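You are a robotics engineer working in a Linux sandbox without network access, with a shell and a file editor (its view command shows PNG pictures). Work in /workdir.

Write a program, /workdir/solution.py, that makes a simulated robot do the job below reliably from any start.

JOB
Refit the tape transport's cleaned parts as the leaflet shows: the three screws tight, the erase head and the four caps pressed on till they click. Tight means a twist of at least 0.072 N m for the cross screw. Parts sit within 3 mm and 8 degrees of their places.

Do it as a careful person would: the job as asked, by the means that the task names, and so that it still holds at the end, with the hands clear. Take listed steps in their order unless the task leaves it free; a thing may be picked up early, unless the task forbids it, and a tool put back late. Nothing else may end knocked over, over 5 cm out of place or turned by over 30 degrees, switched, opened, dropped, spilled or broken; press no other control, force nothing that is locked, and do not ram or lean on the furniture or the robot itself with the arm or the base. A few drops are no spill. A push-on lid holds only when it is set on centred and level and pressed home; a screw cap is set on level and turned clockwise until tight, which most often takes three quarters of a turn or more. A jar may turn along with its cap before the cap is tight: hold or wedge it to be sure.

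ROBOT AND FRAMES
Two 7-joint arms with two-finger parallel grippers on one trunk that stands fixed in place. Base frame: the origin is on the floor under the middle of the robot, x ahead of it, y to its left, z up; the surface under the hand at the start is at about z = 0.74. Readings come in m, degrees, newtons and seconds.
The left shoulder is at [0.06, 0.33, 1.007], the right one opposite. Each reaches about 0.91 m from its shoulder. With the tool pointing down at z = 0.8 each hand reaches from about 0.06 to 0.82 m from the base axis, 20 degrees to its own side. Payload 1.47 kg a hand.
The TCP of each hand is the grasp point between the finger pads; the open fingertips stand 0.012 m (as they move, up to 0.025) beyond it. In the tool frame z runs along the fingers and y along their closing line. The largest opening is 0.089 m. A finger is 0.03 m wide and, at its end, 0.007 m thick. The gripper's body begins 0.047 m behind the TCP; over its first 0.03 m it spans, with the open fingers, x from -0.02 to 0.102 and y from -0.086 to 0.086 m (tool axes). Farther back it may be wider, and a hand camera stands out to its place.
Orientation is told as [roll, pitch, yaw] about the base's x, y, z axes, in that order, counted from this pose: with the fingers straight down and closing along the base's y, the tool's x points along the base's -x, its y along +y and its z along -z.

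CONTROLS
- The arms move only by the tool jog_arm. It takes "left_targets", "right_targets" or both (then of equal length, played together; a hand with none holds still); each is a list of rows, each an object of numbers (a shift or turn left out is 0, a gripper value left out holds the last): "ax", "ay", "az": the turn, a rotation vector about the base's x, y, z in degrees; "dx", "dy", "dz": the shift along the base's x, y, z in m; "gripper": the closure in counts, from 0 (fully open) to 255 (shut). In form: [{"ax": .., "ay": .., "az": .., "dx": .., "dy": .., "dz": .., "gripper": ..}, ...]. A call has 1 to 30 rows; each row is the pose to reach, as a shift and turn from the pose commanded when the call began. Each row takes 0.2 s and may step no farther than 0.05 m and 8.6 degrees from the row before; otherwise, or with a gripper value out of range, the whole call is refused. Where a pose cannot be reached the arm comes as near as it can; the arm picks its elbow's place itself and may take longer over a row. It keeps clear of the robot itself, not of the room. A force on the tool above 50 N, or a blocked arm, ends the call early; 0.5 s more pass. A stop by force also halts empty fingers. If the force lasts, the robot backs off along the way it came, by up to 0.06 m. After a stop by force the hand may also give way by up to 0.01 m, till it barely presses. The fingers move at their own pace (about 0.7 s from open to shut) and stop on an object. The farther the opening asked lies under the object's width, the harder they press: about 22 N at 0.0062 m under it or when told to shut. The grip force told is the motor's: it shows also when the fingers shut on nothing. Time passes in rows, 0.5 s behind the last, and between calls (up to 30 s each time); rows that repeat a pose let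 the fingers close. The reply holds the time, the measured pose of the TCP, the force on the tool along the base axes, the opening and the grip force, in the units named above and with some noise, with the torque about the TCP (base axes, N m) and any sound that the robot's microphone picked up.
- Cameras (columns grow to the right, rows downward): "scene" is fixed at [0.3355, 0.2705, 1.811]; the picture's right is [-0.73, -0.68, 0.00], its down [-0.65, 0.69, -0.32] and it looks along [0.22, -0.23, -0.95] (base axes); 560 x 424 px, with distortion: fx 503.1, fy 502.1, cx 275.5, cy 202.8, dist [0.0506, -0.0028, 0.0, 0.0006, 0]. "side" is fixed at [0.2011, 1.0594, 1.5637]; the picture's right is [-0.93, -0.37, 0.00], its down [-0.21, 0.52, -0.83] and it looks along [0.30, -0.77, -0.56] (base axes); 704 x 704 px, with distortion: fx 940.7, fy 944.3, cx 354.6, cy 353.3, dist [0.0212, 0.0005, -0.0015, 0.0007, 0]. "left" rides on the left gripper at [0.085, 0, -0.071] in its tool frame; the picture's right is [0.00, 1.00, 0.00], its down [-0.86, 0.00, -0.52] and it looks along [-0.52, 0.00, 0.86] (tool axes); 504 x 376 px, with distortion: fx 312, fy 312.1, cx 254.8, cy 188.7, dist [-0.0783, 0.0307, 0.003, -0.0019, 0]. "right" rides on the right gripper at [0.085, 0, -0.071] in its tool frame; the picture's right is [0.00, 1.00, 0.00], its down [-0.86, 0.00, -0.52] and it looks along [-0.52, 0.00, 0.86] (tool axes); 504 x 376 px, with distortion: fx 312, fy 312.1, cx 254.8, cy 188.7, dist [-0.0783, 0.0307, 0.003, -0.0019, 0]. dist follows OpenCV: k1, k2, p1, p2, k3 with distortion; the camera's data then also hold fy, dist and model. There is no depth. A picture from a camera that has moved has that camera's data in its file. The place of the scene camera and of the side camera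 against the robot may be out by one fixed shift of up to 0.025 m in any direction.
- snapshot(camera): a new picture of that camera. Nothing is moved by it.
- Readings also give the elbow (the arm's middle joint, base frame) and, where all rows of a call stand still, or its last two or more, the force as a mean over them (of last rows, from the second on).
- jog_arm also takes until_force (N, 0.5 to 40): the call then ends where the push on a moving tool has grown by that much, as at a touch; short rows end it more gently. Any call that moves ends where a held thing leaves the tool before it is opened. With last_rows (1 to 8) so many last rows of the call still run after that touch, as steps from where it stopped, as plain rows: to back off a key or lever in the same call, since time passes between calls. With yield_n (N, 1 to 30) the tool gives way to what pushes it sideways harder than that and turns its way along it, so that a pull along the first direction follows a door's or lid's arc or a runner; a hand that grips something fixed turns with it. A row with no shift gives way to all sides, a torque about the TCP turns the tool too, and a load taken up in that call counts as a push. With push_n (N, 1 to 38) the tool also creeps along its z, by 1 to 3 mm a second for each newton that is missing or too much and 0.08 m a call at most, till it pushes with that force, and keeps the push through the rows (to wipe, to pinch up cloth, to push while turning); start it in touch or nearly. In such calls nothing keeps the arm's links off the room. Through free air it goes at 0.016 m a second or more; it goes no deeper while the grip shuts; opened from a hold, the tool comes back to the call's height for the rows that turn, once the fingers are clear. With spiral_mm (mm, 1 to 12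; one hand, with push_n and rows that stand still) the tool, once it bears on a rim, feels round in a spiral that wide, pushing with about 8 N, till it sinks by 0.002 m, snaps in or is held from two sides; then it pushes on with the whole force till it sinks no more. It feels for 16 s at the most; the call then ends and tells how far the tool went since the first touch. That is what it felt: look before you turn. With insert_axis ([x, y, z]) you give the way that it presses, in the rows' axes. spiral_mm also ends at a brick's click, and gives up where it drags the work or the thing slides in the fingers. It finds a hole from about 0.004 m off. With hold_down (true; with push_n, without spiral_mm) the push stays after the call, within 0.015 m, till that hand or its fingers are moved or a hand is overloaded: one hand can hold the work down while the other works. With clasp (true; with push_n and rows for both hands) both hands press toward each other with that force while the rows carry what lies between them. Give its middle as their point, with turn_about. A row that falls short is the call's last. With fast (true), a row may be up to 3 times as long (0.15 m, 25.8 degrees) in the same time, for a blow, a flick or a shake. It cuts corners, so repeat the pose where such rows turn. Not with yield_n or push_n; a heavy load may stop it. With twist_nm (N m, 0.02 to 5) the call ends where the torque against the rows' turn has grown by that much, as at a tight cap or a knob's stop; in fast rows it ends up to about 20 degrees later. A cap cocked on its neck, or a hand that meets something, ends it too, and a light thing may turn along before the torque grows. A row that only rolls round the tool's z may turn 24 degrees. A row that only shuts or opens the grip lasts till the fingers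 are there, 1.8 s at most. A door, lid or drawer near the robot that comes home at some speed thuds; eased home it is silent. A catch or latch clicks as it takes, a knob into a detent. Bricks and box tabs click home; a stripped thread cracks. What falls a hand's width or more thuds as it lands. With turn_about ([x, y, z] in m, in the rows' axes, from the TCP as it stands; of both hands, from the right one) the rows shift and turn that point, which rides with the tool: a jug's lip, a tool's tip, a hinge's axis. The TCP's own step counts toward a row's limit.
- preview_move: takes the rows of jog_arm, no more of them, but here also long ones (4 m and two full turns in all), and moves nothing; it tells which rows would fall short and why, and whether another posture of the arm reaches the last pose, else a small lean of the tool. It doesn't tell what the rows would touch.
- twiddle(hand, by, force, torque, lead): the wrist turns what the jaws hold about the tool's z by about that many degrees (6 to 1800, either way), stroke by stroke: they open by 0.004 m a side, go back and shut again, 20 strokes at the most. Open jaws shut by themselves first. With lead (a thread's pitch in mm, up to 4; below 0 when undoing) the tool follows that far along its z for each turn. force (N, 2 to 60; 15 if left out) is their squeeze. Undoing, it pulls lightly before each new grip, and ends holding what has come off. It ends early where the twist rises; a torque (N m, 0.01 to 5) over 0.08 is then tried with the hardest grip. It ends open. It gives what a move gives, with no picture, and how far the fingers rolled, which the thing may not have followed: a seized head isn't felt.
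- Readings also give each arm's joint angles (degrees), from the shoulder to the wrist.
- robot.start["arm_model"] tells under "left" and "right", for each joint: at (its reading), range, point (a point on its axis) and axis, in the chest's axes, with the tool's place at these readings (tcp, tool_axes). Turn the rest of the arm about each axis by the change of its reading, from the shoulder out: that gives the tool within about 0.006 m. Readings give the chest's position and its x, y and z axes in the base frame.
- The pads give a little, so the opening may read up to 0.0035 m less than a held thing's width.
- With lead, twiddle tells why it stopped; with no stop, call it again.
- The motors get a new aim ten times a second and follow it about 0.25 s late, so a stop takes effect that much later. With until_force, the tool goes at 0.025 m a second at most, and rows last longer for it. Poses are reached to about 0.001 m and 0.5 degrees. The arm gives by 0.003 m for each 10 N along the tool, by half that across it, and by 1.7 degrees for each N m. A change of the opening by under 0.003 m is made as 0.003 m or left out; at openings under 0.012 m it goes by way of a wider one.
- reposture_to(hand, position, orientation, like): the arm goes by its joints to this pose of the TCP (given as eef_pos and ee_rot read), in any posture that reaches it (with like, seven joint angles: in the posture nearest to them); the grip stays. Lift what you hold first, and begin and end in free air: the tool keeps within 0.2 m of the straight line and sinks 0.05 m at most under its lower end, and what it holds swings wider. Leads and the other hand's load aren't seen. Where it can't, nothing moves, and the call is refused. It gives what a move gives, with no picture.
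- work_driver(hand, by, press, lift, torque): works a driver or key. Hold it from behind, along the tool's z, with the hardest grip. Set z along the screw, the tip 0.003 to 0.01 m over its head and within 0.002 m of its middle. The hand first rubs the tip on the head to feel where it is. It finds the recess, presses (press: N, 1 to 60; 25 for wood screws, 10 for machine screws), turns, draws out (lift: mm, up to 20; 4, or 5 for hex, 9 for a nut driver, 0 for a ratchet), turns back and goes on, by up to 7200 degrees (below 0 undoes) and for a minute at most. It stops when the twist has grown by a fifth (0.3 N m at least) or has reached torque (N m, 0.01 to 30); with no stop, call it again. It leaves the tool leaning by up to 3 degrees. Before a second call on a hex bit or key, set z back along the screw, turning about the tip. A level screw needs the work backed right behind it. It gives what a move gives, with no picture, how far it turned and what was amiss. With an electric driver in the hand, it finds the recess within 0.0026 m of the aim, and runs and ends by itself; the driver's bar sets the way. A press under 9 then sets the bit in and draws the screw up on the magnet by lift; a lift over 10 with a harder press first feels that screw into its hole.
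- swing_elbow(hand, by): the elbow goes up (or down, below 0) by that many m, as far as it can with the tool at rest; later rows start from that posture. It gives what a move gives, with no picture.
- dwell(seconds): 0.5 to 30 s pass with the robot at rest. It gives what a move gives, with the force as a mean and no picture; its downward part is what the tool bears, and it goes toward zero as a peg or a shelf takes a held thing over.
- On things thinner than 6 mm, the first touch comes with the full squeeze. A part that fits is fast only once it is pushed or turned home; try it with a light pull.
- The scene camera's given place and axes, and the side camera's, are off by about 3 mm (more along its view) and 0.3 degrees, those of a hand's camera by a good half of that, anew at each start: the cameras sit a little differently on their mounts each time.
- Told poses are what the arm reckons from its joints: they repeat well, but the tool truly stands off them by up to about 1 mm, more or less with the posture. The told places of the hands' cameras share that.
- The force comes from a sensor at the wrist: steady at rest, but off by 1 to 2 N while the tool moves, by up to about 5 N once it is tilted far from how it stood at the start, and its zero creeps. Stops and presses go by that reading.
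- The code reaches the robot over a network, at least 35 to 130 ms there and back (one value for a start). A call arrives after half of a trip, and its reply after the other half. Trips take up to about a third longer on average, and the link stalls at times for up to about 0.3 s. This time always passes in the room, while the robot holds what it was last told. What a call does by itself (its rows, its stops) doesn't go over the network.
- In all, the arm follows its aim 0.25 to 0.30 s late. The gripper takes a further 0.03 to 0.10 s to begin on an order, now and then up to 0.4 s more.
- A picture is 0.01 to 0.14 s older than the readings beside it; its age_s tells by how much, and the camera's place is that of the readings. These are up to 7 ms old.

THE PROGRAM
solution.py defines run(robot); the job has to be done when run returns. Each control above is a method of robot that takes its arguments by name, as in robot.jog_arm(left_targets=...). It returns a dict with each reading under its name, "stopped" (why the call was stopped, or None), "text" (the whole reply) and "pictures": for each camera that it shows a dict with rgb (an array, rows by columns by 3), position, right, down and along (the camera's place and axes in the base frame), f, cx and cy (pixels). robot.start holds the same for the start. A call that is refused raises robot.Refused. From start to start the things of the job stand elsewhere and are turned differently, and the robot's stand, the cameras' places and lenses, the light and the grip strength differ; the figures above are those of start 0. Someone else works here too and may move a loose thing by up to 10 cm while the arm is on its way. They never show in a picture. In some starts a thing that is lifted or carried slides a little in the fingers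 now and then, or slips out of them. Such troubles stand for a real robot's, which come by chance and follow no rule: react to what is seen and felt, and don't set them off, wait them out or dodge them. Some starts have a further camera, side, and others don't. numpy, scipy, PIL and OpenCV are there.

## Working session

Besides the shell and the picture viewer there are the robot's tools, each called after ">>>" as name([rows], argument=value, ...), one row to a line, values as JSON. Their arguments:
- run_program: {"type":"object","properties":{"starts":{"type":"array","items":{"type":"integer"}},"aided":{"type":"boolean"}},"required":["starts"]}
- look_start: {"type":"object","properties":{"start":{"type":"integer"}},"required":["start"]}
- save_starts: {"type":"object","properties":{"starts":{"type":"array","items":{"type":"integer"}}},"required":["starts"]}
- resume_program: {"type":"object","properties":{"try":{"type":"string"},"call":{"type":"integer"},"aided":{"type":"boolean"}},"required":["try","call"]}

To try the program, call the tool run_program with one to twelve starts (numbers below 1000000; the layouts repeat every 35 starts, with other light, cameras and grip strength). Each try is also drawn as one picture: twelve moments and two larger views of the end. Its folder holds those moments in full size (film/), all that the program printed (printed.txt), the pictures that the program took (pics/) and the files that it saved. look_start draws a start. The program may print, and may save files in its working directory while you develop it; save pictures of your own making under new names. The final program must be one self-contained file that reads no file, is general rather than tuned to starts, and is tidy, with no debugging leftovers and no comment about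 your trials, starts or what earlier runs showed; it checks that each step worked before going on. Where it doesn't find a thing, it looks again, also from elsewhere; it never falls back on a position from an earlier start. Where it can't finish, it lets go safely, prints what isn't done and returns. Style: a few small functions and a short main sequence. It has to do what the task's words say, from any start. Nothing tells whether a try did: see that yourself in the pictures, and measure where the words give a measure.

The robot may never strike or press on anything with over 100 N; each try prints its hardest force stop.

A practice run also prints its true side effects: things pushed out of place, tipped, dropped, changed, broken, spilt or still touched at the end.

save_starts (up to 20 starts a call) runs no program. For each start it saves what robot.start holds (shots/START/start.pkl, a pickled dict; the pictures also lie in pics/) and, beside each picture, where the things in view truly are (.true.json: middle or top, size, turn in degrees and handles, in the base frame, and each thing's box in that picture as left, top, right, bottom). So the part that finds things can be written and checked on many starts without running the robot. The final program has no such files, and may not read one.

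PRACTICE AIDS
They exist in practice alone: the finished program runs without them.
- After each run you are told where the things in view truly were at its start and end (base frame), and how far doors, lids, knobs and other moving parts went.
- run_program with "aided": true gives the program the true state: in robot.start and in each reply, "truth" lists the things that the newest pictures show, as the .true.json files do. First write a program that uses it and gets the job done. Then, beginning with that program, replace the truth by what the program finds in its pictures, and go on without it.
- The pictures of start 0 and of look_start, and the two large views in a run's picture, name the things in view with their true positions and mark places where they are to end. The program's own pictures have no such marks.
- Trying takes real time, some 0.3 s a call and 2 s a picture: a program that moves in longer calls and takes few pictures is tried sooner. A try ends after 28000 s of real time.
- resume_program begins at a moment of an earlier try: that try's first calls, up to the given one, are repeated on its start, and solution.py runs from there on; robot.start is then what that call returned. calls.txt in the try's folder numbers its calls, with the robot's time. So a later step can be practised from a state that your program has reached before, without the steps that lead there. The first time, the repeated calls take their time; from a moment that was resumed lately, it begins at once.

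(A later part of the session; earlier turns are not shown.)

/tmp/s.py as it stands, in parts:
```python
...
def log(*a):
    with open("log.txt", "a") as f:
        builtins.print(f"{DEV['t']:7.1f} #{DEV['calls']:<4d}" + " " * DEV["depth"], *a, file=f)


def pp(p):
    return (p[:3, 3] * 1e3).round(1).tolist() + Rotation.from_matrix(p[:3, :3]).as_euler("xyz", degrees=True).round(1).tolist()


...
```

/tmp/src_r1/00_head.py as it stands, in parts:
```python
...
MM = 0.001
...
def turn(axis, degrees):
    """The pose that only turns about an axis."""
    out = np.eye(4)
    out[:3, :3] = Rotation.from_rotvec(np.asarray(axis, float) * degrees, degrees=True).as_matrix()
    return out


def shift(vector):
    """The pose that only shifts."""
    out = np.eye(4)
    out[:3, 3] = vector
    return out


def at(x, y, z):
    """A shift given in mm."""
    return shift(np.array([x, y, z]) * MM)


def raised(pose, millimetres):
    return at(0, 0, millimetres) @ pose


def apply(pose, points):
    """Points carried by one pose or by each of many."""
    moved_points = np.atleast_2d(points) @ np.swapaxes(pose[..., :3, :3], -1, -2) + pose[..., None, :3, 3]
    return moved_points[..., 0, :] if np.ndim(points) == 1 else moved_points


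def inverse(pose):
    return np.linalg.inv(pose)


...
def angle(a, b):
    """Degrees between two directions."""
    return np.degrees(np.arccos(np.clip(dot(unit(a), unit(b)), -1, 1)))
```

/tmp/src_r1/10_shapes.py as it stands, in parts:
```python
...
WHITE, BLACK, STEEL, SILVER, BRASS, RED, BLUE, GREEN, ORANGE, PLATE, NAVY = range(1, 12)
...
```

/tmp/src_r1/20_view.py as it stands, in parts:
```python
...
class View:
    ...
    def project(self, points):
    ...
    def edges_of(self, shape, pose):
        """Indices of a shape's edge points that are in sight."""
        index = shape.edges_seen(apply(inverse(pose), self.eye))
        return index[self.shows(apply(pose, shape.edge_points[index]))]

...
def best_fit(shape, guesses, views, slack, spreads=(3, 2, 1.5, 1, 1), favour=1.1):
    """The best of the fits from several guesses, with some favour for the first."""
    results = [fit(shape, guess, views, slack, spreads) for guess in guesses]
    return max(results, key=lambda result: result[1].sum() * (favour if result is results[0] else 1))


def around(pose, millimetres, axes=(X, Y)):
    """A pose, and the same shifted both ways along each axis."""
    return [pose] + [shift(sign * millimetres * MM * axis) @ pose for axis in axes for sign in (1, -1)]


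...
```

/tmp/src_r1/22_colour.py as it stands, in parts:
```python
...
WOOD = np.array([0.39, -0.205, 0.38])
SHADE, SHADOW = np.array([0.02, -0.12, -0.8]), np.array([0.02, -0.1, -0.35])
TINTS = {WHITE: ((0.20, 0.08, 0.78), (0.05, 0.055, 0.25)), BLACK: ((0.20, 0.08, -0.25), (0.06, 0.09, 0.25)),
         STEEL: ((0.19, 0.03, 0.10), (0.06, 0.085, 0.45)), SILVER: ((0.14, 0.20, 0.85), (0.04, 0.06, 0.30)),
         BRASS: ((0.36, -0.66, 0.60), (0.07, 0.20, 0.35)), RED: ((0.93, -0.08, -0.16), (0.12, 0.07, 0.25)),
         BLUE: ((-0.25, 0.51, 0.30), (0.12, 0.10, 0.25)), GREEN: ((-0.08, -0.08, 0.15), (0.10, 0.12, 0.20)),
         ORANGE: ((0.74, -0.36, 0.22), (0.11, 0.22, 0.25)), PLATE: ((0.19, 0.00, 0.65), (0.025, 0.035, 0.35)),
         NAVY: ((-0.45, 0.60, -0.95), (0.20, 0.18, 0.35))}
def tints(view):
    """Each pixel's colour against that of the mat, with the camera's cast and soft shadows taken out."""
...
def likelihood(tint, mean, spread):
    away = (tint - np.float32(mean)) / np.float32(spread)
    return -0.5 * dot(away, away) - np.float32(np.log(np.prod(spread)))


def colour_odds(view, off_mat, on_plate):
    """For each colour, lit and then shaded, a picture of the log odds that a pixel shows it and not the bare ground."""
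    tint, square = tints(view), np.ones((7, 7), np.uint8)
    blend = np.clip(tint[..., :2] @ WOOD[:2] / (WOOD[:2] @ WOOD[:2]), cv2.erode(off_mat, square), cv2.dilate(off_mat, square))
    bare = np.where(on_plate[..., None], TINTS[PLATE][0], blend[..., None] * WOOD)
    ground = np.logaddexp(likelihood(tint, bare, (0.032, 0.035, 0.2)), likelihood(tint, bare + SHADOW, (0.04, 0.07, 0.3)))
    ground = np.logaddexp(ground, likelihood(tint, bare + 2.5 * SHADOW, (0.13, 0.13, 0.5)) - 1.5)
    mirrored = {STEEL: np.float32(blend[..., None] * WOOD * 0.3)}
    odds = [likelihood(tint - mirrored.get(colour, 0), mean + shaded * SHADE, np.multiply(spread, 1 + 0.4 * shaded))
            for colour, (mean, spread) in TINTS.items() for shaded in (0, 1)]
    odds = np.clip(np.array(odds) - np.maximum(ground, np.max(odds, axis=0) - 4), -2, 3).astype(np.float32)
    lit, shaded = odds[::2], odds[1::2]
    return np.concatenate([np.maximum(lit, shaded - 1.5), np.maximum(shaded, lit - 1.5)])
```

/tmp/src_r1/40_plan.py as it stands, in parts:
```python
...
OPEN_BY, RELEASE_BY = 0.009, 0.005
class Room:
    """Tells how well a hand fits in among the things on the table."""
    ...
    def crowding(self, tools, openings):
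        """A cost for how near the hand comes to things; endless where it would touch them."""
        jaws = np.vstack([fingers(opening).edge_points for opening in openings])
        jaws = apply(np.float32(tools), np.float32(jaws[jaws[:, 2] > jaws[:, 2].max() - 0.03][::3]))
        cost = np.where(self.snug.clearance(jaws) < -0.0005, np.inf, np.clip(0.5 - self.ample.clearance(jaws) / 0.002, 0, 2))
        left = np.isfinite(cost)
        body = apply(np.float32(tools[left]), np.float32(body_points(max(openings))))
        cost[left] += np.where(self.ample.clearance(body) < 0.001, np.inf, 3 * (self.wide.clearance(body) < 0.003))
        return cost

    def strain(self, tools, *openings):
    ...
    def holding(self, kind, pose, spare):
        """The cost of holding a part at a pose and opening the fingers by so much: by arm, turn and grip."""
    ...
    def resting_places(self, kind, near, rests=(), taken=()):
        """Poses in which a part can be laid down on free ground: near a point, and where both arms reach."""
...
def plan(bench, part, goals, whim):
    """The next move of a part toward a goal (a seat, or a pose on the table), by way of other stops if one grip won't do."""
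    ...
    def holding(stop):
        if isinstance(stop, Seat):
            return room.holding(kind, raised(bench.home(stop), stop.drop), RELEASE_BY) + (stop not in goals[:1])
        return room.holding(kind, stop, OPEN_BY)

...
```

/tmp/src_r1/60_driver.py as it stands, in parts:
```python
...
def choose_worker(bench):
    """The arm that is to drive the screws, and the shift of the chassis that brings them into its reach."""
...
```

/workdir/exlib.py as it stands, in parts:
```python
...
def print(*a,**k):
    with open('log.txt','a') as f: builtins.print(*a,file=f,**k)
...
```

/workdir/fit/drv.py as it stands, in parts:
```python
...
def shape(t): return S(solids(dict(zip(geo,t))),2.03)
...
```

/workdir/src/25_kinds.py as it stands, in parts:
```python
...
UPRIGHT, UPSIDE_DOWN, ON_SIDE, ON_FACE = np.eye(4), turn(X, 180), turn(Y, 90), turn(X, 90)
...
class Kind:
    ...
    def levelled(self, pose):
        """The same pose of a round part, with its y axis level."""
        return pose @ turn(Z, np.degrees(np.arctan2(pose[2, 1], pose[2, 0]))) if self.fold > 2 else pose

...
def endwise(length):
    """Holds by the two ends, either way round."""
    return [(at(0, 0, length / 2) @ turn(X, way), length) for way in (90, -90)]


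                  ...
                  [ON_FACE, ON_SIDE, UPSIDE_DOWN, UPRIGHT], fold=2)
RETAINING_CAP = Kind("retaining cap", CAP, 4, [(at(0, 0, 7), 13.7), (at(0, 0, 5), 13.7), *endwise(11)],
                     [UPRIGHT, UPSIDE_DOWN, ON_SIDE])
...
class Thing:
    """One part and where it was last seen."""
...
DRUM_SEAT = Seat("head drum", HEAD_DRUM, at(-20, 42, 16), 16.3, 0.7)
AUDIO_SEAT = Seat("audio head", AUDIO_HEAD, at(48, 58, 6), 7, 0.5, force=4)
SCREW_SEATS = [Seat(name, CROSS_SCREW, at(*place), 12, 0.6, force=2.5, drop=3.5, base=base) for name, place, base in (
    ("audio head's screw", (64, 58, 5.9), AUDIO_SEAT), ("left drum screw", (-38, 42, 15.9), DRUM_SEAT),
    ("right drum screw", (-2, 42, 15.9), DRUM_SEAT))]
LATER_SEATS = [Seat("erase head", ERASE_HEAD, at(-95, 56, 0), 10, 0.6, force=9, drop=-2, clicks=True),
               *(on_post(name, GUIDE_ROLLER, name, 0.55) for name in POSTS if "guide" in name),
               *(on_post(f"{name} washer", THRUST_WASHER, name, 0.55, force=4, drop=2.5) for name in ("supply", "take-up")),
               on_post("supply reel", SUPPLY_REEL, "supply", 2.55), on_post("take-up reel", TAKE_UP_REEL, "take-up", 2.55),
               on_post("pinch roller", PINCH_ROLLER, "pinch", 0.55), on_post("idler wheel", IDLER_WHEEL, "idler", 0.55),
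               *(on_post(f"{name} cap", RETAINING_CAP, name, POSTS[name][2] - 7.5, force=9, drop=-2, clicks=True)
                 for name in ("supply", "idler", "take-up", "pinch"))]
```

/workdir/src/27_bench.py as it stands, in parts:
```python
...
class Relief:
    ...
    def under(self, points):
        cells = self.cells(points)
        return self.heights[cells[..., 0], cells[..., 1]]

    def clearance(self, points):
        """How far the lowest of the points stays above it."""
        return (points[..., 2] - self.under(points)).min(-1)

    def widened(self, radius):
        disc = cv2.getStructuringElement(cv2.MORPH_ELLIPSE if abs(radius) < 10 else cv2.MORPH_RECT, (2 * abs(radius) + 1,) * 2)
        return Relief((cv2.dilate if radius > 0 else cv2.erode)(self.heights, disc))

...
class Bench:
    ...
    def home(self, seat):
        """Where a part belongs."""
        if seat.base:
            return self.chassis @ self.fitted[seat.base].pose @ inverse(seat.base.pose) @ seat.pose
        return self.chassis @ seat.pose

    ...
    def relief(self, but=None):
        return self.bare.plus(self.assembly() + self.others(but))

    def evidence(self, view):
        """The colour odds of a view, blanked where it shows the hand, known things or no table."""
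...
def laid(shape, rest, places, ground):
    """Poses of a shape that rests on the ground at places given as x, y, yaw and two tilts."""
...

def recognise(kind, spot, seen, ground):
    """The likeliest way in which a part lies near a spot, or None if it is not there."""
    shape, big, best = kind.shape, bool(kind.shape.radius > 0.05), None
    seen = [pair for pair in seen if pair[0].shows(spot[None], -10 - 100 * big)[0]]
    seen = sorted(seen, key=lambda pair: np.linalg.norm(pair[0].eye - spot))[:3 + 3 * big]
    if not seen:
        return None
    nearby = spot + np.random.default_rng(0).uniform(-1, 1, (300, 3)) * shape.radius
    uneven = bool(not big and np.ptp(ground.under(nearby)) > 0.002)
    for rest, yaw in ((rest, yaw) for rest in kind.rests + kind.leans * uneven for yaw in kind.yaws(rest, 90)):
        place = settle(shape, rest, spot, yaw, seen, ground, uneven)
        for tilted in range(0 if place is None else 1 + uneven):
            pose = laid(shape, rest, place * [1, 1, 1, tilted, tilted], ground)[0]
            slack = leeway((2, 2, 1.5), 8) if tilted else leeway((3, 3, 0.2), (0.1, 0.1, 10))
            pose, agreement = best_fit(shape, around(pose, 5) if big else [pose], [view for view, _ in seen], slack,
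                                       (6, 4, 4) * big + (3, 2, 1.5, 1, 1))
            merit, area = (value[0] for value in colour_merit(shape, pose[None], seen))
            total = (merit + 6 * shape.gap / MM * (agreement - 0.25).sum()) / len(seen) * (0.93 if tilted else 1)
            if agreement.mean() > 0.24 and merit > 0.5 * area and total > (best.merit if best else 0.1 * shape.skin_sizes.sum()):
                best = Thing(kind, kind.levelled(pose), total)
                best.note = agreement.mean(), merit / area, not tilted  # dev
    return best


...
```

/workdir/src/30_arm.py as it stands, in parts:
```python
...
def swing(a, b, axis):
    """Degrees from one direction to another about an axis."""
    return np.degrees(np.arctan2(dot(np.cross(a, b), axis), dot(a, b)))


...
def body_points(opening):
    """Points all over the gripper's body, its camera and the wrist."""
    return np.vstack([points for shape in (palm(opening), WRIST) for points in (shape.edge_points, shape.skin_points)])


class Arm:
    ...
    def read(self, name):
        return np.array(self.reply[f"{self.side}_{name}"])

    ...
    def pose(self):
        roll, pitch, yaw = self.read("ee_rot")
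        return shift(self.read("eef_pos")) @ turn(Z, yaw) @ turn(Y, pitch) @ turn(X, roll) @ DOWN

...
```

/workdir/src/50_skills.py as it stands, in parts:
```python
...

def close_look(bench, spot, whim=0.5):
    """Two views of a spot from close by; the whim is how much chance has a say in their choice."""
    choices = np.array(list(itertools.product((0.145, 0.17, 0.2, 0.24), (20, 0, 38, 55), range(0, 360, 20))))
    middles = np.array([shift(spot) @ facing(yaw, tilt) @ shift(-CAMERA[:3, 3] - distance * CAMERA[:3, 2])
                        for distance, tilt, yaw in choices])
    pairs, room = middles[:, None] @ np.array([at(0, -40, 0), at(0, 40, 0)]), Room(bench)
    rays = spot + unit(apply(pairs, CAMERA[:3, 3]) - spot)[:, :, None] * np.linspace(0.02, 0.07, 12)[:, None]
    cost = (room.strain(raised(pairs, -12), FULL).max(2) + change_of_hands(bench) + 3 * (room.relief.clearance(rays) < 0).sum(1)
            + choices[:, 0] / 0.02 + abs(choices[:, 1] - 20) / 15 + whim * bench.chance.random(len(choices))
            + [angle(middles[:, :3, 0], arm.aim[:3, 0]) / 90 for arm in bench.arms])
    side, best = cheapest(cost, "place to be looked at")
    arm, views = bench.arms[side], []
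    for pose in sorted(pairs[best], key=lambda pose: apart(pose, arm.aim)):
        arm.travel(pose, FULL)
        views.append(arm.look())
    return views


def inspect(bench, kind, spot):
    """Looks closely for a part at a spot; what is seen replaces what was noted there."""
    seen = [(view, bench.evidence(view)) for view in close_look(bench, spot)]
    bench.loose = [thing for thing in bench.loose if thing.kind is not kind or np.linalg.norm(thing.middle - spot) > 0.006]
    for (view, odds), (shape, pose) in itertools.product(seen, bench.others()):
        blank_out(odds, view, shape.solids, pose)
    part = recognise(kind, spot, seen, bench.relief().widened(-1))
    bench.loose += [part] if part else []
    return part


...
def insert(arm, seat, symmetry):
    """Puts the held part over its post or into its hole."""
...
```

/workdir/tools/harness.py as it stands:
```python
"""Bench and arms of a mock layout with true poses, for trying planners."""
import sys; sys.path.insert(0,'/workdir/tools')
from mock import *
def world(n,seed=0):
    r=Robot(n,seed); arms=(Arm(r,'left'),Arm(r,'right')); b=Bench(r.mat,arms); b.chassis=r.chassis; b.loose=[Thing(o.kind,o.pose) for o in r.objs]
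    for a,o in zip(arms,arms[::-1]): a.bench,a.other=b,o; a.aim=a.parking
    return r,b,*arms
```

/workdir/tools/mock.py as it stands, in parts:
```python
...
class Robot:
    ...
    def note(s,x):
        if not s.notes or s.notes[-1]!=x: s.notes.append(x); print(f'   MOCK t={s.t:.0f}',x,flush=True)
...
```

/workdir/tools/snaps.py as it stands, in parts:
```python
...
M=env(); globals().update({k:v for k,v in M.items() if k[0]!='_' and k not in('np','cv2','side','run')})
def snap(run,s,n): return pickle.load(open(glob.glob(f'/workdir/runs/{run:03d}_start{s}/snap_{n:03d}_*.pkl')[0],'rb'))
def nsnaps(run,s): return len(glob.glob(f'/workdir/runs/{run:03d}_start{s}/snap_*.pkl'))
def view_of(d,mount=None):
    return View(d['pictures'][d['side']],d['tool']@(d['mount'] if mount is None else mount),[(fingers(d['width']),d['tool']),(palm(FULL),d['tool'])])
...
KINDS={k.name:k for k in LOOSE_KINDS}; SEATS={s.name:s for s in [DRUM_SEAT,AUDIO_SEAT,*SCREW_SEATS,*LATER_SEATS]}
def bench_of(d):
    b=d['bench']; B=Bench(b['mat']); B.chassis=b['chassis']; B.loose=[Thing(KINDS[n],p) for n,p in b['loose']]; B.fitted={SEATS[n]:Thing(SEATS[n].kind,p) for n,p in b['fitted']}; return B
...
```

View /workdir/runs/027_start26/pics/000_side.png

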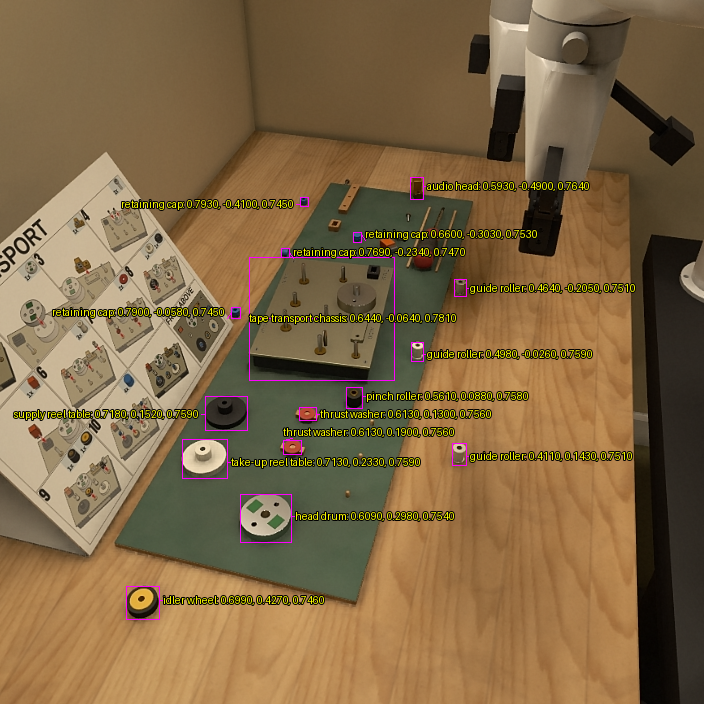

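```bash
cd /workdir; python - <<'E'
def sub(f,a,b):
    s=open(f).read(); assert s.count(a)==1,(f,a,s.count(a)); open(f,'w').write(s.replace(a,b))
P='src/40_plan.py'
sub(P,'''        cost = np.where(self.snug.clearance(jaws) < -0.0005, np.inf, np.clip(0.5 - self.ample.clearance(jaws) / 0.002, 0, 2))
        left = np.isfinite(cost)
        body = apply(np.float32(tools[left]), np.float32(body_points(max(openings))))
        cost[left] += np.where(self.ample.clearance(body) < 0.001, np.inf, 3 * (self.wide.clearance(body) < 0.003))
        return cost
''','''        cost = np.where(self.relief.clearance(jaws) < -0.0005, np.inf, 0)
        left = np.isfinite(cost)
        jaws, body = jaws[left], apply(np.float32(tools[left]), np.float32(body_points(max(openings))))
        cost[left] = (np.where(self.snug.clearance(body) < 0.001, np.inf, 0) + 3 * (self.wide.clearance(body) < 0.003)
                      + 8 * (self.ample.clearance(body) < 0.001) + 8 * (self.snug.clearance(jaws) < -0.0005)
                      + np.clip(0.5 - self.ample.clearance(jaws) / 0.002, 0, 2))
        return cost
''')
E
cat > /tmp/t4.py <<'E'
import sys; sys.path.insert(0,'/workdir/tools')
from harness import *
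r,b,L,R=world(27); kind=RETAINING_CAP
w,way=choose_worker(b); b.chassis=shift(way)@b.chassis
for seat in [DRUM_SEAT,AUDIO_SEAT,*SCREW_SEATS,*LATER_SEATS][:-4]:
    b.loose.remove(next(t for t in b.loose if t.kind is seat.kind)); b.fitted[seat]=Thing(seat.kind,seat.pose)
part=[t for t in b.loose if t.kind is kind][0]; seat=LATER_SEATS[-4]
goals=Room(b, part).resting_places(kind, part.middle, [turn(Y, slant) for slant in (97.5, 112.5)])
m=plan(b,part,goals,0); print(pp(m.stop),pp(m.tool))
P=kind.levelled(m.stop@m.turn); P=laid(kind.shape,turn(Y,90),np.array([[*apply(P,kind.shape.middle)[:2],swing(X,P[:3,2]*[1,1,0],Z),0,0]]),b.bare)[0]
part.pose=P; room=Room(b,part); print(pp(P))
grips,widths,own=kind.grips
st=room.holding(kind,P,OPEN_BY).min((0,1)); en=room.holding(kind,raised(b.home(seat),seat.drop),RELEASE_BY).min((0,1))
pitch=np.array([angle(g[:3,2],-Z) for g in grips])
for k in np.flatnonzero(np.isfinite(en)&(pitch>20)&(pitch<32)): print(round(pitch[k]),pp(grips[k]),st[k].round(1),en[k].round(1))
print(pitch[np.isfinite(en)].max(), pitch[np.isfinite(st)].min())
for q in room.resting_places(kind,part.middle,[ON_SIDE]): h=room.holding(kind,q,OPEN_BY).min((0,1)); print(pp(q),(h+en).min().round(1),(h+st).min().round(1),end='; ')
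E
python /tmp/t4.py
```

```text
[605.1, -260.0, 758.2, 180.0, 67.5, -0.0] [789.6, -275.8, 766.9, 180.0, -60.0, 74.0]
[605.5, -260.0, 754.8, -180.0, 90.0, 0.0]
30 [-3.5, 0.0, 29.0, 180.0, 30.0, 180.0] inf 2.6
30 [-15.5, 0.0, 27.1, 180.0, 30.0, 180.0] inf 1.3
23 [-2.7, 0.0, 29.4, 180.0, 22.5, 180.0] inf 1.2
23 [-14.7, 0.0, 27.5, 180.0, 22.5, 180.0] inf 0.9
23 [9.3, 0.0, 27.5, 180.0, 22.5, 180.0] inf 10.6
23 [2.7, 0.0, 29.4, 180.0, -22.5, 180.0] inf 1.1
23 [-9.3, 0.0, 27.5, 180.0, -22.5, 180.0] inf 10.1
23 [14.7, 0.0, 27.5, 180.0, -22.5, 180.0] inf 0.6
30 [3.5, 0.0, 29.0, 180.0, -30.0, 180.0] inf 2.2
30 [15.5, 0.0, 27.1, 180.0, -30.0, 180.0] inf 0.9
30 [-2.5, 0.0, 27.3, 180.0, 30.0, 180.0] inf 11.3
30 [-14.5, 0.0, 25.4, 180.0, 30.0, 180.0] inf 1.9
23 [-1.9, 0.0, 27.6, 180.0, 22.5, 180.0] inf 10.2
23 [-13.9, 0.0, 25.7, 180.0, 22.5, 180.0] inf 1.5
23 [1.9, 0.0, 27.6, 180.0, -22.5, 180.0] inf 10.1
23 [13.9, 0.0, 25.7, 180.0, -22.5, 180.0] inf 1.2
30 [14.5, 0.0, 25.4, 180.0, -30.0, 180.0] inf 1.5
67.50000000000001 82.5
[434.5, 0.0, 746.9, -0.0, 90.0, 0.0] inf 0.8; [437.3, -4.7, 746.9, -60.0, 90.0, 0.0] inf 0.6; [442.7, -4.7, 746.9, -120.0, 90.0, 0.0] 13.6 0.3; [445.5, -0.0, 746.9, -180.0, 90.0, 0.0] inf 0.4; [442.7, 4.7, 746.9, 120.0, 90.0, 0.0] 13.6 0.3; [437.3, 4.7, 746.9, 60.0, 90.0, 0.0] inf 0.6; [564.5, 240.0, 754.8, -0.0, 90.0, 0.0] inf 1.0; [567.3, 235.3, 754.8, -60.0, 90.0, 0.0] 13.7 0.7; [572.7, 235.3, 754.8, -120.0, 90.0, 0.0] 14.6 0.4; [575.5, 240.0, 754.8, -180.0, 90.0, 0.0] inf 0.3; [572.7, 244.7, 754.8, 120.0, 90.0, 0.0] 14.0 0.5; [567.3, 244.7, 754.8, 60.0, 90.0, 0.0] inf 0.9; [594.5, -260.0, 754.8, -0.0, 90.0, 0.0] inf 1.1; [597.3, -264.7, 754.8, -60.0, 90.0, 0.0] inf 0.7; [602.7, -264.7, 754.8, -120.0, 90.0, 0.0] inf 0.5; [605.5, -260.0, 754.8, -180.0, 90.0, 0.0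] inf 0.3; [602.7, -255.3, 754.8, 120.0, 90.0, 0.0] inf 0.5; [597.3, -255.3, 754.8, 60.0, 90.0, 0.0] 14.0 0.8; 
```

```bash
cd /workdir; python - <<'E'
def sub(f,a,b):
    s=open(f).read(); assert s.count(a)==1,(f,a,s.count(a)); open(f,'w').write(s.replace(a,b))
K='src/25_kinds.py'
sub(K,'[(at(0, 0, 7), 13.7), (at(0, 0, 5), 13.7), *endwise(11)]','[(at(0, 0, height), 13.7) for height in (7, 5, 9.5)] + endwise(11)')
sub(K,'POSTS[name][2] - 7.5, force=9, drop=-2,','POSTS[name][2] - 7.5, force=9, drop=-1,')
E
python tools/plans.py 26,27,3 cap > /tmp/p1.txt 2>&1 & python tools/plans.py 7,9,15 cap > /tmp/p2.txt 2>&1; wait; cat /tmp/p1.txt /tmp/p2.txt
```

```text
26 r [0. 0.] 27s supplyc FAIL(no hand can get at the retaining cap) start [inf inf] end [0.7 0.2]; idlerca r0>0e l68>23; take-up r7>7; pinchca r60>8f r0>0 l68>22
27 r [-40.   0.] 12s supplyc r60>8f r0>0 l68>22; idlerca r0>0; take-up r7>7; pinchca r0>0
3 l [-20.  10.] 14s supplyc r7>7; idlerca r0>0; take-up r0>68f r0>0e r60>30; pinchca l7>7
7 r [0. 0.] 11s supplyc r7>7; idlerca r7>7; take-up r7>7; pinchca r0>0e r68>22
9 r [0. 0.] 10s supplyc r0>0; idlerca r0>0; take-up r7>7; pinchca r15>0e r60>30
15 l [0. 0.] 9s supplyc r7>7; idlerca r7>7; take-up r0>0; pinchca r15>0e r68>22
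```

```bash
cd /workdir; cat > /tmp/t5.py <<'E'
import sys; sys.path.insert(0,'/workdir/tools')
from harness import *
r,b,L,R=world(26); kind=RETAINING_CAP
p=[t for t in b.loose if t.kind is kind][0]; room=Room(b,p); grips,widths,own=kind.grips
for j in (0,2.5,5,7.5,10,12.5):
    for sp in (.009,.0045):
        P=p.pose@turn(Z,j); h=room.holding(kind,P,sp); k=np.unravel_index(h.argmin(),h.shape); T=P@kind.turns[k[1]]@inverse(grips[k[2]])
        print(j,sp,h.min().round(1),np.isfinite(h).sum(),round(angle(T[:3,2],-Z)),round(swing(X,T[:3,2]*[1,1,0],Z)))
E
python /tmp/t5.py
```

```text
0 0.009 inf 0 0 48
0 0.0045 inf 0 0 48
2.5 0.009 inf 0 0 48
2.5 0.0045 inf 0 0 48
5 0.009 inf 0 0 48
5 0.0045 inf 0 0 48
7.5 0.009 inf 0 0 48
7.5 0.0045 inf 0 0 48
10 0.009 inf 0 0 48
10 0.0045 inf 0 0 48
12.5 0.009 inf 0 0 48
12.5 0.0045 inf 0 0 48
```

```bash
cd /workdir; cat tools/insp.py; grep -h -A1 " inspect " runs/026_start*/log.txt | grep -- "->" | sed -E 's/^ *[0-9.]+ #[0-9]+ +-> //' | grep -E ", 0.0\]>" | cut -c1-130 | sort | head -70
```

```text
"""python tools/insp.py run/start:call,call ... the close looks that ended at these calls, with the recognised pose"""
import sys,os,re; sys.path.insert(0,'/workdir/tools')
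from snaps import *
S=int(os.environ.get('S',220)); H=int(os.environ.get('H',50)); COLS=int(os.environ.get('C',6)); ims=[]
for a in sys.argv[1:]:
    rs,ns=a.split(':'); run,s=map(int,rs.split('/')); L=open(f'/workdir/runs/{run:03d}_start{s}/log.txt').read().split('\n'); T=[snap(run,s,i)['t'] for i in range(nsnaps(run,s))]
    for c in map(int,ns.split(',')):
        i=max(i for i,l in enumerate(L) if ' inspect ' in l and int(l.split()[1][1:])<c); m=re.search(r'inspect \. (.*) (\[.*\])',L[i]); kind=KINDS[m[1]]; spot=np.array(eval(m[2]))*MM; pose=None
        t0=float(L[i].split()[0]); first=min(k for k,t in enumerate(T) if t>t0+.3)
        for l in L[i+1:i+8]:
            if ' inspect ' in l or ' survey' in l: break
            if m:=re.search(r'-> <[^\[]*(\[[^\]]*\])',l): p=eval(m[1]); pose=at(*p[:3]); pose[:3,:3]=Rotation.from_euler('xyz',p[3:],degrees=True).as_matrix(); break
        for n in (first,first+1)[:int(os.environ.get('V',2))]:
            d=snap(run,s,n); v=view_of(d); cc=v.project(spot[None])[0]; k=S/(2*H); A=np.array([[k,0,S/2-k*cc[0]],[0,k,S/2-k*cc[1]]]); im=cv2.warpAffine(d['pictures'][d['side']]['rgb'],A,(S,S),flags=cv2.INTER_CUBIC); im=np.uint8(255*(im/255)**.75)
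            if pose is not None and not os.environ.get('N'):
                for u in v.project(apply(pose,kind.shape.edge_points[v.edges_of(kind.shape,pose)]))@A[:,:2].T+A[:,2]: cv2.circle(im,tuple(np.int32(np.rint(u))),0,(255,0,0),-1)
            cv2.putText(im,f'{s}#{c} v{n}',(3,14),0,.45,(255,255,0),1); ims.append(im)
while len(ims)%COLS: ims.append(ims[0]*0)
cv2.imwrite('/workdir/v/a.png',np.vstack([np.hstack(ims[i:i+COLS]) for i in range(0,len(ims),COLS)])[...,::-1])
<erase head [774.1, -213.9, 744.1, 86.1, 2.7, 169.5] [0.42, 1.65, 0.0]> 
<erase head [774.2, -213.7, 744.8, -85.9, 2.8, -9.5] [0.4, 1.64, 0.0]> 
<screw [553.2, -149.5, 750.0, -0.0, -58.2, 92.1] [0.32, 0.87, 0.0]> 
<screw [645.2, -585.1, 753.9, -180.0, -58.2, -123.4] [0.49, 0.72, 0.0]> 
<screw [645.2, -585.1, 754.0, 180.0, -57.5, -124.9] [0.48, 1.06, 0.0]> 
<screw [645.3, -585.0, 753.9, -180.0, -57.5, -125.1] [0.48, 0.79, 0.0]> 
<screw [683.6, -401.1, 747.0, -0.0, -70.9, 5.0] [0.36, 1.88, 0.0]> 
<screw [684.0, -399.8, 748.3, 0.0, -74.0, 7.5] [0.38, 1.95, 0.0]> 
<screw [684.8, -400.0, 749.8, 0.0, -80.2, 4.7] [0.31, 1.97, 0.0]> 
<screw [731.6, -584.5, 752.1, 180.0, -64.4, -91.7] [0.47, 1.01, 0.0]> 
<screw [741.0, -426.8, 749.2, 0.0, -75.8, 26.3] [0.38, 2.13, 0.0]> 
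<screw [746.8, -487.7, 748.6, 0.0, -74.2, -73.5] [0.43, 1.93, 0.0]> 
<screw [766.3, -274.7, 748.1, -0.0, -75.2, -25.7] [0.34, 1.93, 0.0]> 
<screw [772.7, -329.7, 740.8, 0.0, -89.6, -94.7] [0.33, 0.62, 0.0]> 
<screw [773.9, -328.7, 747.7, 180.0, -75.7, 86.0] [0.26, 0.8, 0.0]> 
```

```bash
cd /workdir; python - <<'E'
def sub(f,a,b):
    s=open(f).read(); assert s.count(a)==1,(f,a,s.count(a)); open(f,'w').write(s.replace(a,b))
B='src/27_bench.py'
sub(B,'''            pose, agreement = best_fit(shape, around(pose, 5) if big else [pose], [view for view, _ in seen], slack,
                                       (6, 4, 4) * big + (3, 2, 1.5, 1, 1))
''','''            guesses = around(pose, 5 if big else 2, pose[:3, 1:3].T) if big or thorough else [pose]
            pose, agreement = best_fit(shape, guesses, [view for view, _ in seen], slack, (6, 4, 4) * big + (3, 2, 1.5, 1, 1))
            if tilted and np.ptp(ground.under(apply(pose, 1.2 * shape.feet - 0.2 * shape.middle))) < 0.002:
                continue
''')
sub(B,'''            guesses = around(pose, 5 if big else 2, pose[:3, 1:3].T) if big or thorough else [pose]
''','''            guesses = around(pose, 5 if big else 2) if big or thorough else [pose]
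''')
sub(B,'def recognise(kind, spot, seen, ground):','def recognise(kind, spot, seen, ground, thorough=False):')
sub('src/50_skills.py','recognise(kind, spot, seen, bench.relief().widened(-1))','recognise(kind, spot, seen, bench.relief().widened(-1), True)')
E
cat > tools/reinsp.py <<'E'
"""python tools/reinsp.py run starts kindword : reruns the close looks of a run; overlays -> v/a.png"""
import sys,os,re,time; sys.path.insert(0,'/workdir/tools')
from snaps import *
S=int(os.environ.get('S',150)); H=int(os.environ.get('H',32)); COLS=int(os.environ.get('C',10)); ims=[]; run=int(sys.argv[1])
for s in map(int,sys.argv[2].split(',')):
    L=open(f'/workdir/runs/{run:03d}_start{s}/log.txt').read().split('\n'); T=[snap(run,s,i)['t'] for i in range(nsnaps(run,s))]
    for i,l in enumerate(L):
        m=re.search(r' inspect \. (.*) (\[.*\])',l)
        if not m or sys.argv[3] not in m[1]: continue
        kind=KINDS[m[1]]; spot=np.array(eval(m[2]))*MM; t0=float(l.split()[0]); first=min([k for k,t in enumerate(T) if t>t0+.3],default=len(T)); old=None
        if first+1>=len(T): continue
        for l in L[i+1:i+8]:
            if ' inspect ' in l or ' survey' in l: break
            if m:=re.search(r'-> <[^\[]*(\[[^\]]*\])',l): p=eval(m[1]); old=at(*p[:3]); old[:3,:3]=Rotation.from_euler('xyz',p[3:],degrees=True).as_matrix(); break
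        ds=[snap(run,s,n) for n in (first,first+1)]; b=bench_of(ds[0]); M['close_look']=lambda *a:[view_of(d) for d in ds]; c0=time.time(); part=inspect(b,kind,spot); dt=time.time()-c0
        v=view_of(ds[0]); cc=v.project((part.middle if part else spot)[None])[0]; k=S/(2*H); A=np.array([[k,0,S/2-k*cc[0]],[0,k,S/2-k*cc[1]]]); im=cv2.warpAffine(ds[0]['pictures'][ds[0]['side']]['rgb'],A,(S,S),flags=cv2.INTER_CUBIC); im=np.uint8(255*(im/255)**.75)
        if part:
            for u in v.project(apply(part.pose,kind.shape.edge_points[v.edges_of(kind.shape,part.pose)]))@A[:,:2].T+A[:,2]: cv2.circle(im,tuple(np.int32(np.rint(u))),0,(255,0,0),-1)
        d=np.linalg.norm(apply(old,kind.shape.middle)-part.middle)*1e3 if part and old is not None else -1
        cv2.putText(im,f'{s} v{first} {d:.1f}'+(f' {part.note[0]:.2f} {part.note[2]:d}' if part else ''),(3,12),0,.38,(255,255,0),1); ims.append(im)
print(len(ims),dt)
while len(ims)%COLS: ims.append(ims[0]*0)
cv2.imwrite('/workdir/v/a.png',np.vstack([np.hstack(ims[i:i+COLS]) for i in range(0,len(ims),COLS)])[...,::-1])
E
python tools/reinsp.py 26 0,1,12,13,3,4,5,6,7,9 screw
```

```text
119 0.6358177661895752
```

View /workdir/v/a.png

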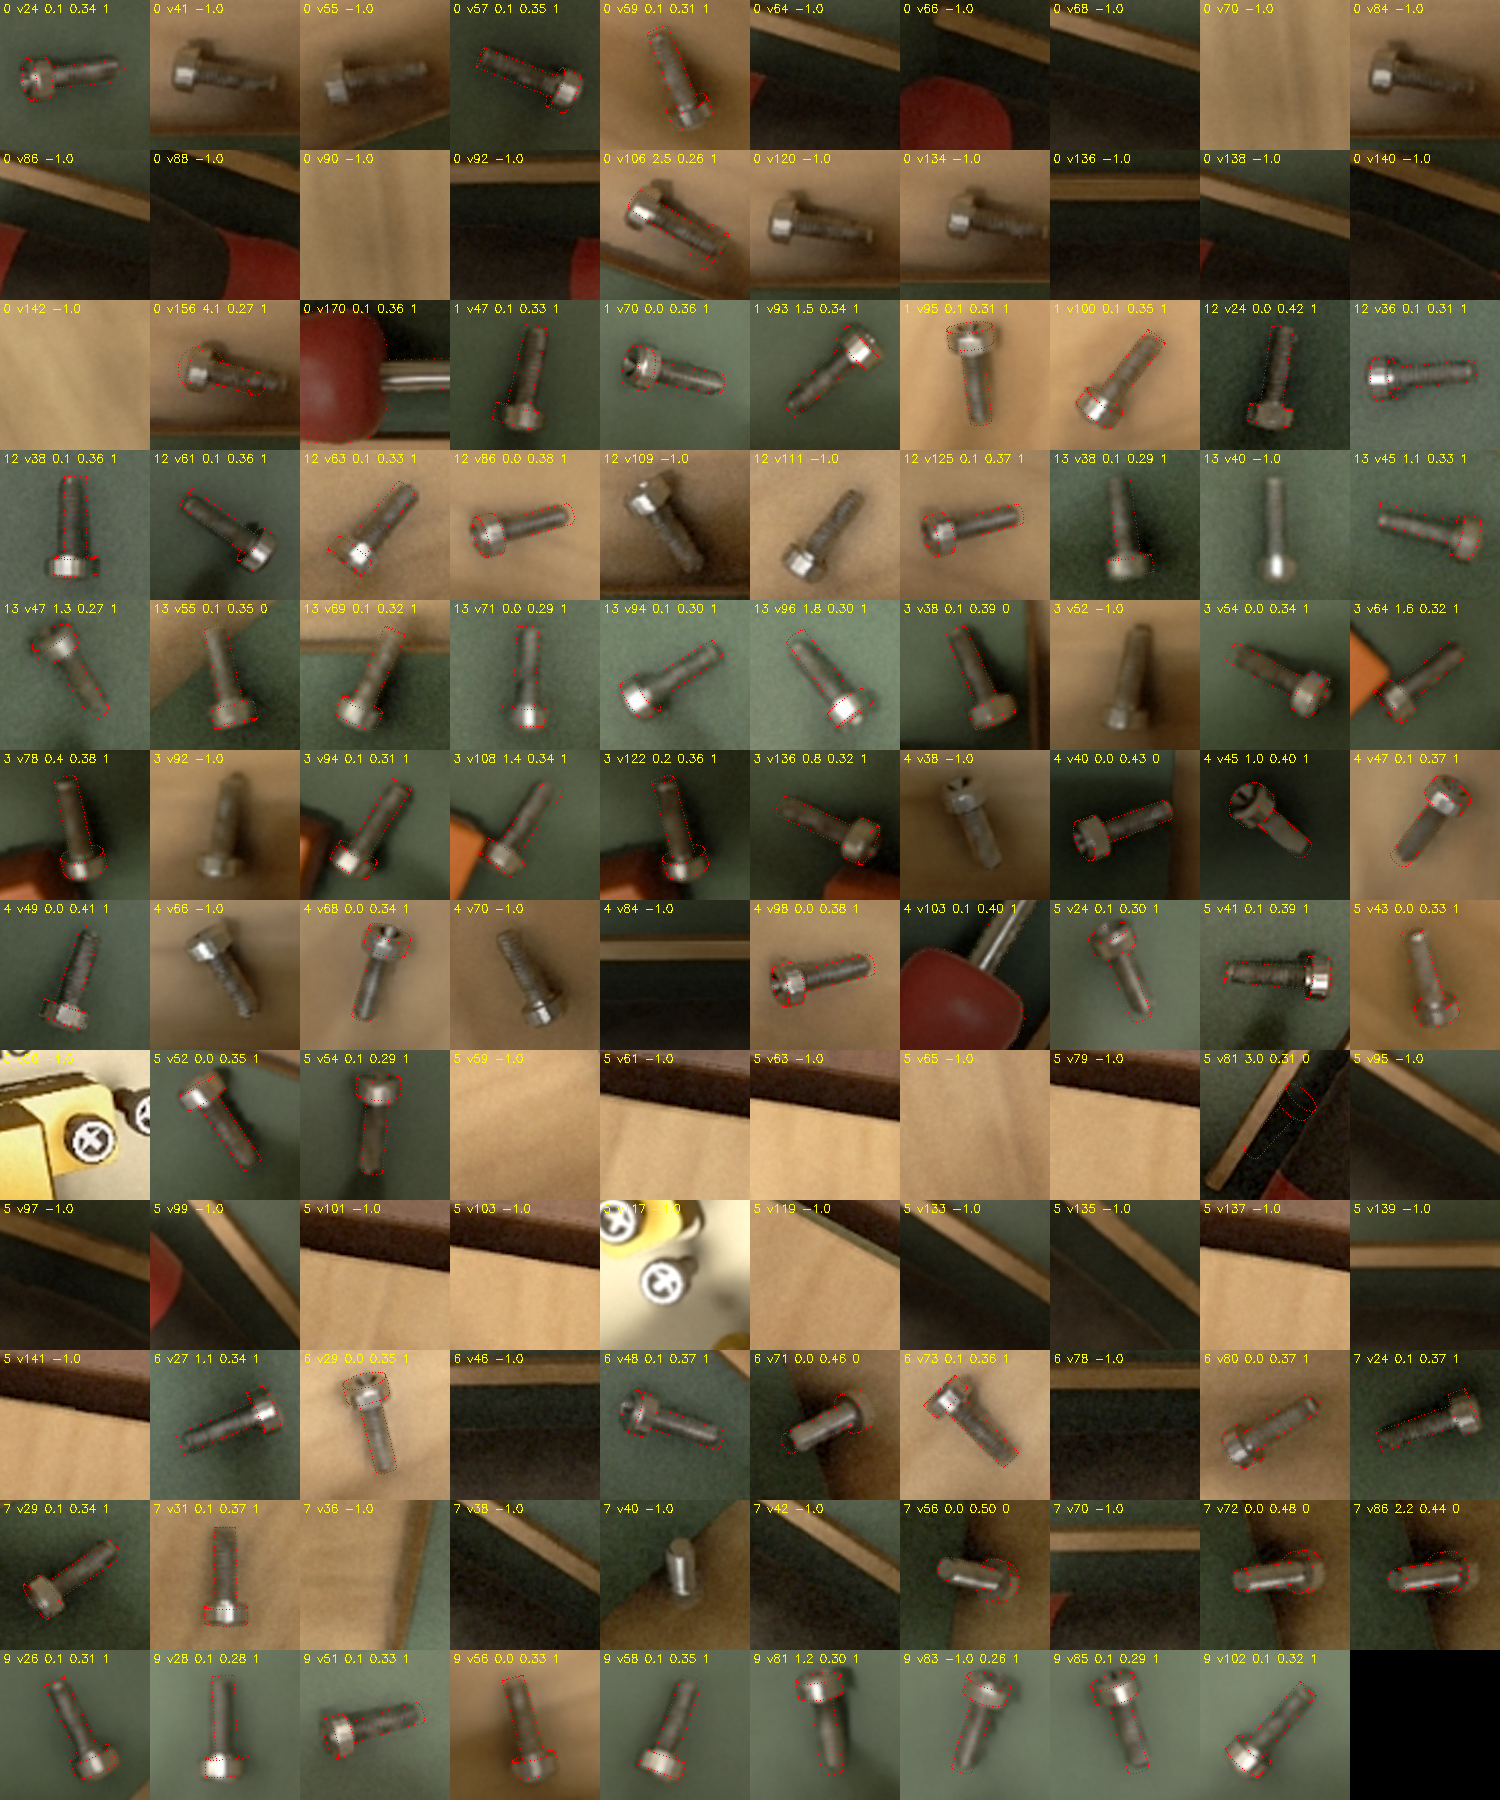

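```bash
cd /workdir; cat > /tmp/t6.py <<'E'
import sys,os,re,time; sys.path.insert(0,'/workdir/tools')
from snaps import *
S=170;H=36; rows=[]
for s,ns in ((0,(41,55,120)),(12,(109,111)),(3,(52,92)),(4,(38,66)),(13,(40,))):
    L=open(f'/workdir/runs/026_start{s}/log.txt').read().split('\n'); T=[snap(26,s,i)['t'] for i in range(nsnaps(26,s))]
    for l in L:
        m=re.search(r' inspect \. (.*) (\[.*\])',l)
        if not m: continue
        first=min([k for k,t in enumerate(T) if t>float(l.split()[0])+.3],default=0)
        if first not in ns: continue
        spot=np.array(eval(m[2]))*MM; row=[]
        for n in (first,first+1):
            d=snap(26,s,n); v=view_of(d); b=bench_of(d); odds=b.evidence(v); t=tints(v)
            cc=v.project(spot[None])[0]; k=S/(2*H); A=np.array([[k,0,S/2-k*cc[0]],[0,k,S/2-k*cc[1]]]); W=lambda im:cv2.warpAffine(im,A,(S,S),flags=cv2.INTER_LINEAR)
            g=lambda a,lo,hi:cv2.applyColorMap(np.uint8(np.clip((W(np.float32(a))-lo)/(hi-lo),0,1)*255),cv2.COLORMAP_JET)
            row+=[np.uint8(255*(W(d['pictures'][d['side']]['rgb'])/255)**.75)[...,::-1],g(odds[STEEL-1],-3,3),g(t[...,0],.1,.6),g(t[...,1],-.5,.1)]
        rows.append(np.hstack(row))
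cv2.imwrite('v/a.png',np.vstack(rows))
E
python /tmp/t6.py
```

```text
(no output)
```

View /workdir/v/a.png

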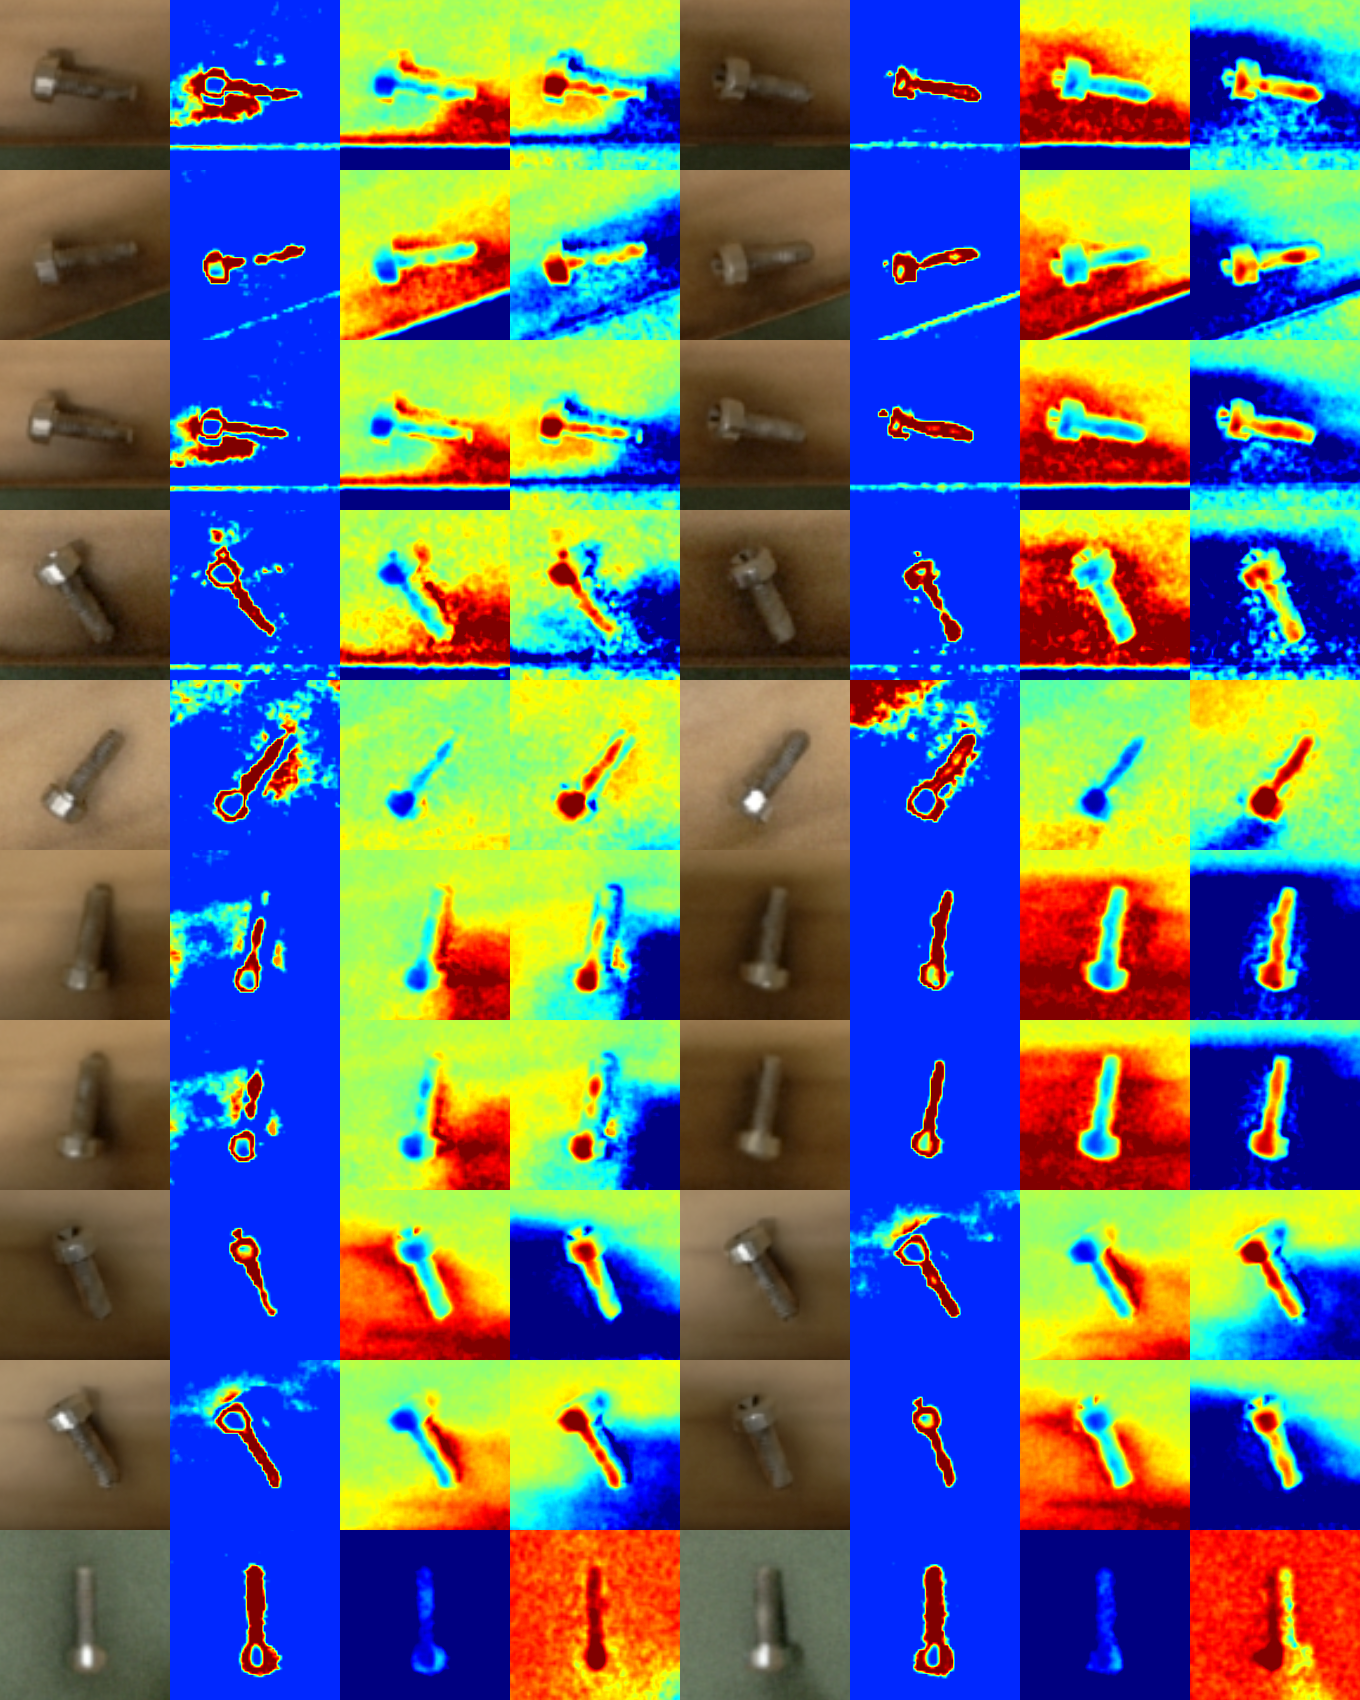

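```bash
cd /workdir; python - <<'E'
def sub(f,a,b):
    s=open(f).read(); assert s.count(a)==1,(f,a,s.count(a)); open(f,'w').write(s.replace(a,b))
C='src/22_colour.py'
sub(C,'''def colour_odds(view,''','''def greyness(tint, wood):
    """For thin things on the wood, how much of the warm colour around them they lack, from 0 to 1."""
    warmth, disc = cv2.GaussianBlur(tint[..., 0] - 0.5 * tint[..., 1] - 0.175, (0, 0), 0.7), np.ones((21, 21), np.uint8)
    ground = cv2.erode(np.where(wood, cv2.dilate(warmth * wood, disc), np.float32(9)), disc)
    return (ground - warmth - 0.03) / np.maximum(ground, 0.25)


def colour_odds(view,''')
sub(C,'''    mirrored = {STEEL: np.float32(blend[..., None] * WOOD * 0.3)}
    odds = [likelihood(tint - mirrored.get(colour, 0), mean + shaded * SHADE, np.multiply(spread, 1 + 0.4 * shaded))
            for colour, (mean, spread) in TINTS.items() for shaded in (0, 1)]
''','''    mirrored = {STEEL: np.float32(blend[..., None] * WOOD * 0.3)}
    odds = [likelihood(tint - mirrored.get(colour, 0), mean + shaded * SHADE, np.multiply(spread, 1 + 0.4 * shaded))
            for colour, (mean, spread) in TINTS.items() for shaded in (0, 1)]
''')
sub(C,'''    lit, shaded = odds[::2], odds[1::2]
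''','''    lit, shaded, wood = odds[::2], odds[1::2], cv2.erode(off_mat, square) > 0
    lit[STEEL - 1, wood] = shaded[STEEL - 1, wood] = np.clip(20 * greyness(tint, wood)[wood] - 3, -2, 3)
''')
E
python /tmp/t6.py
```

```text
(no output)
```

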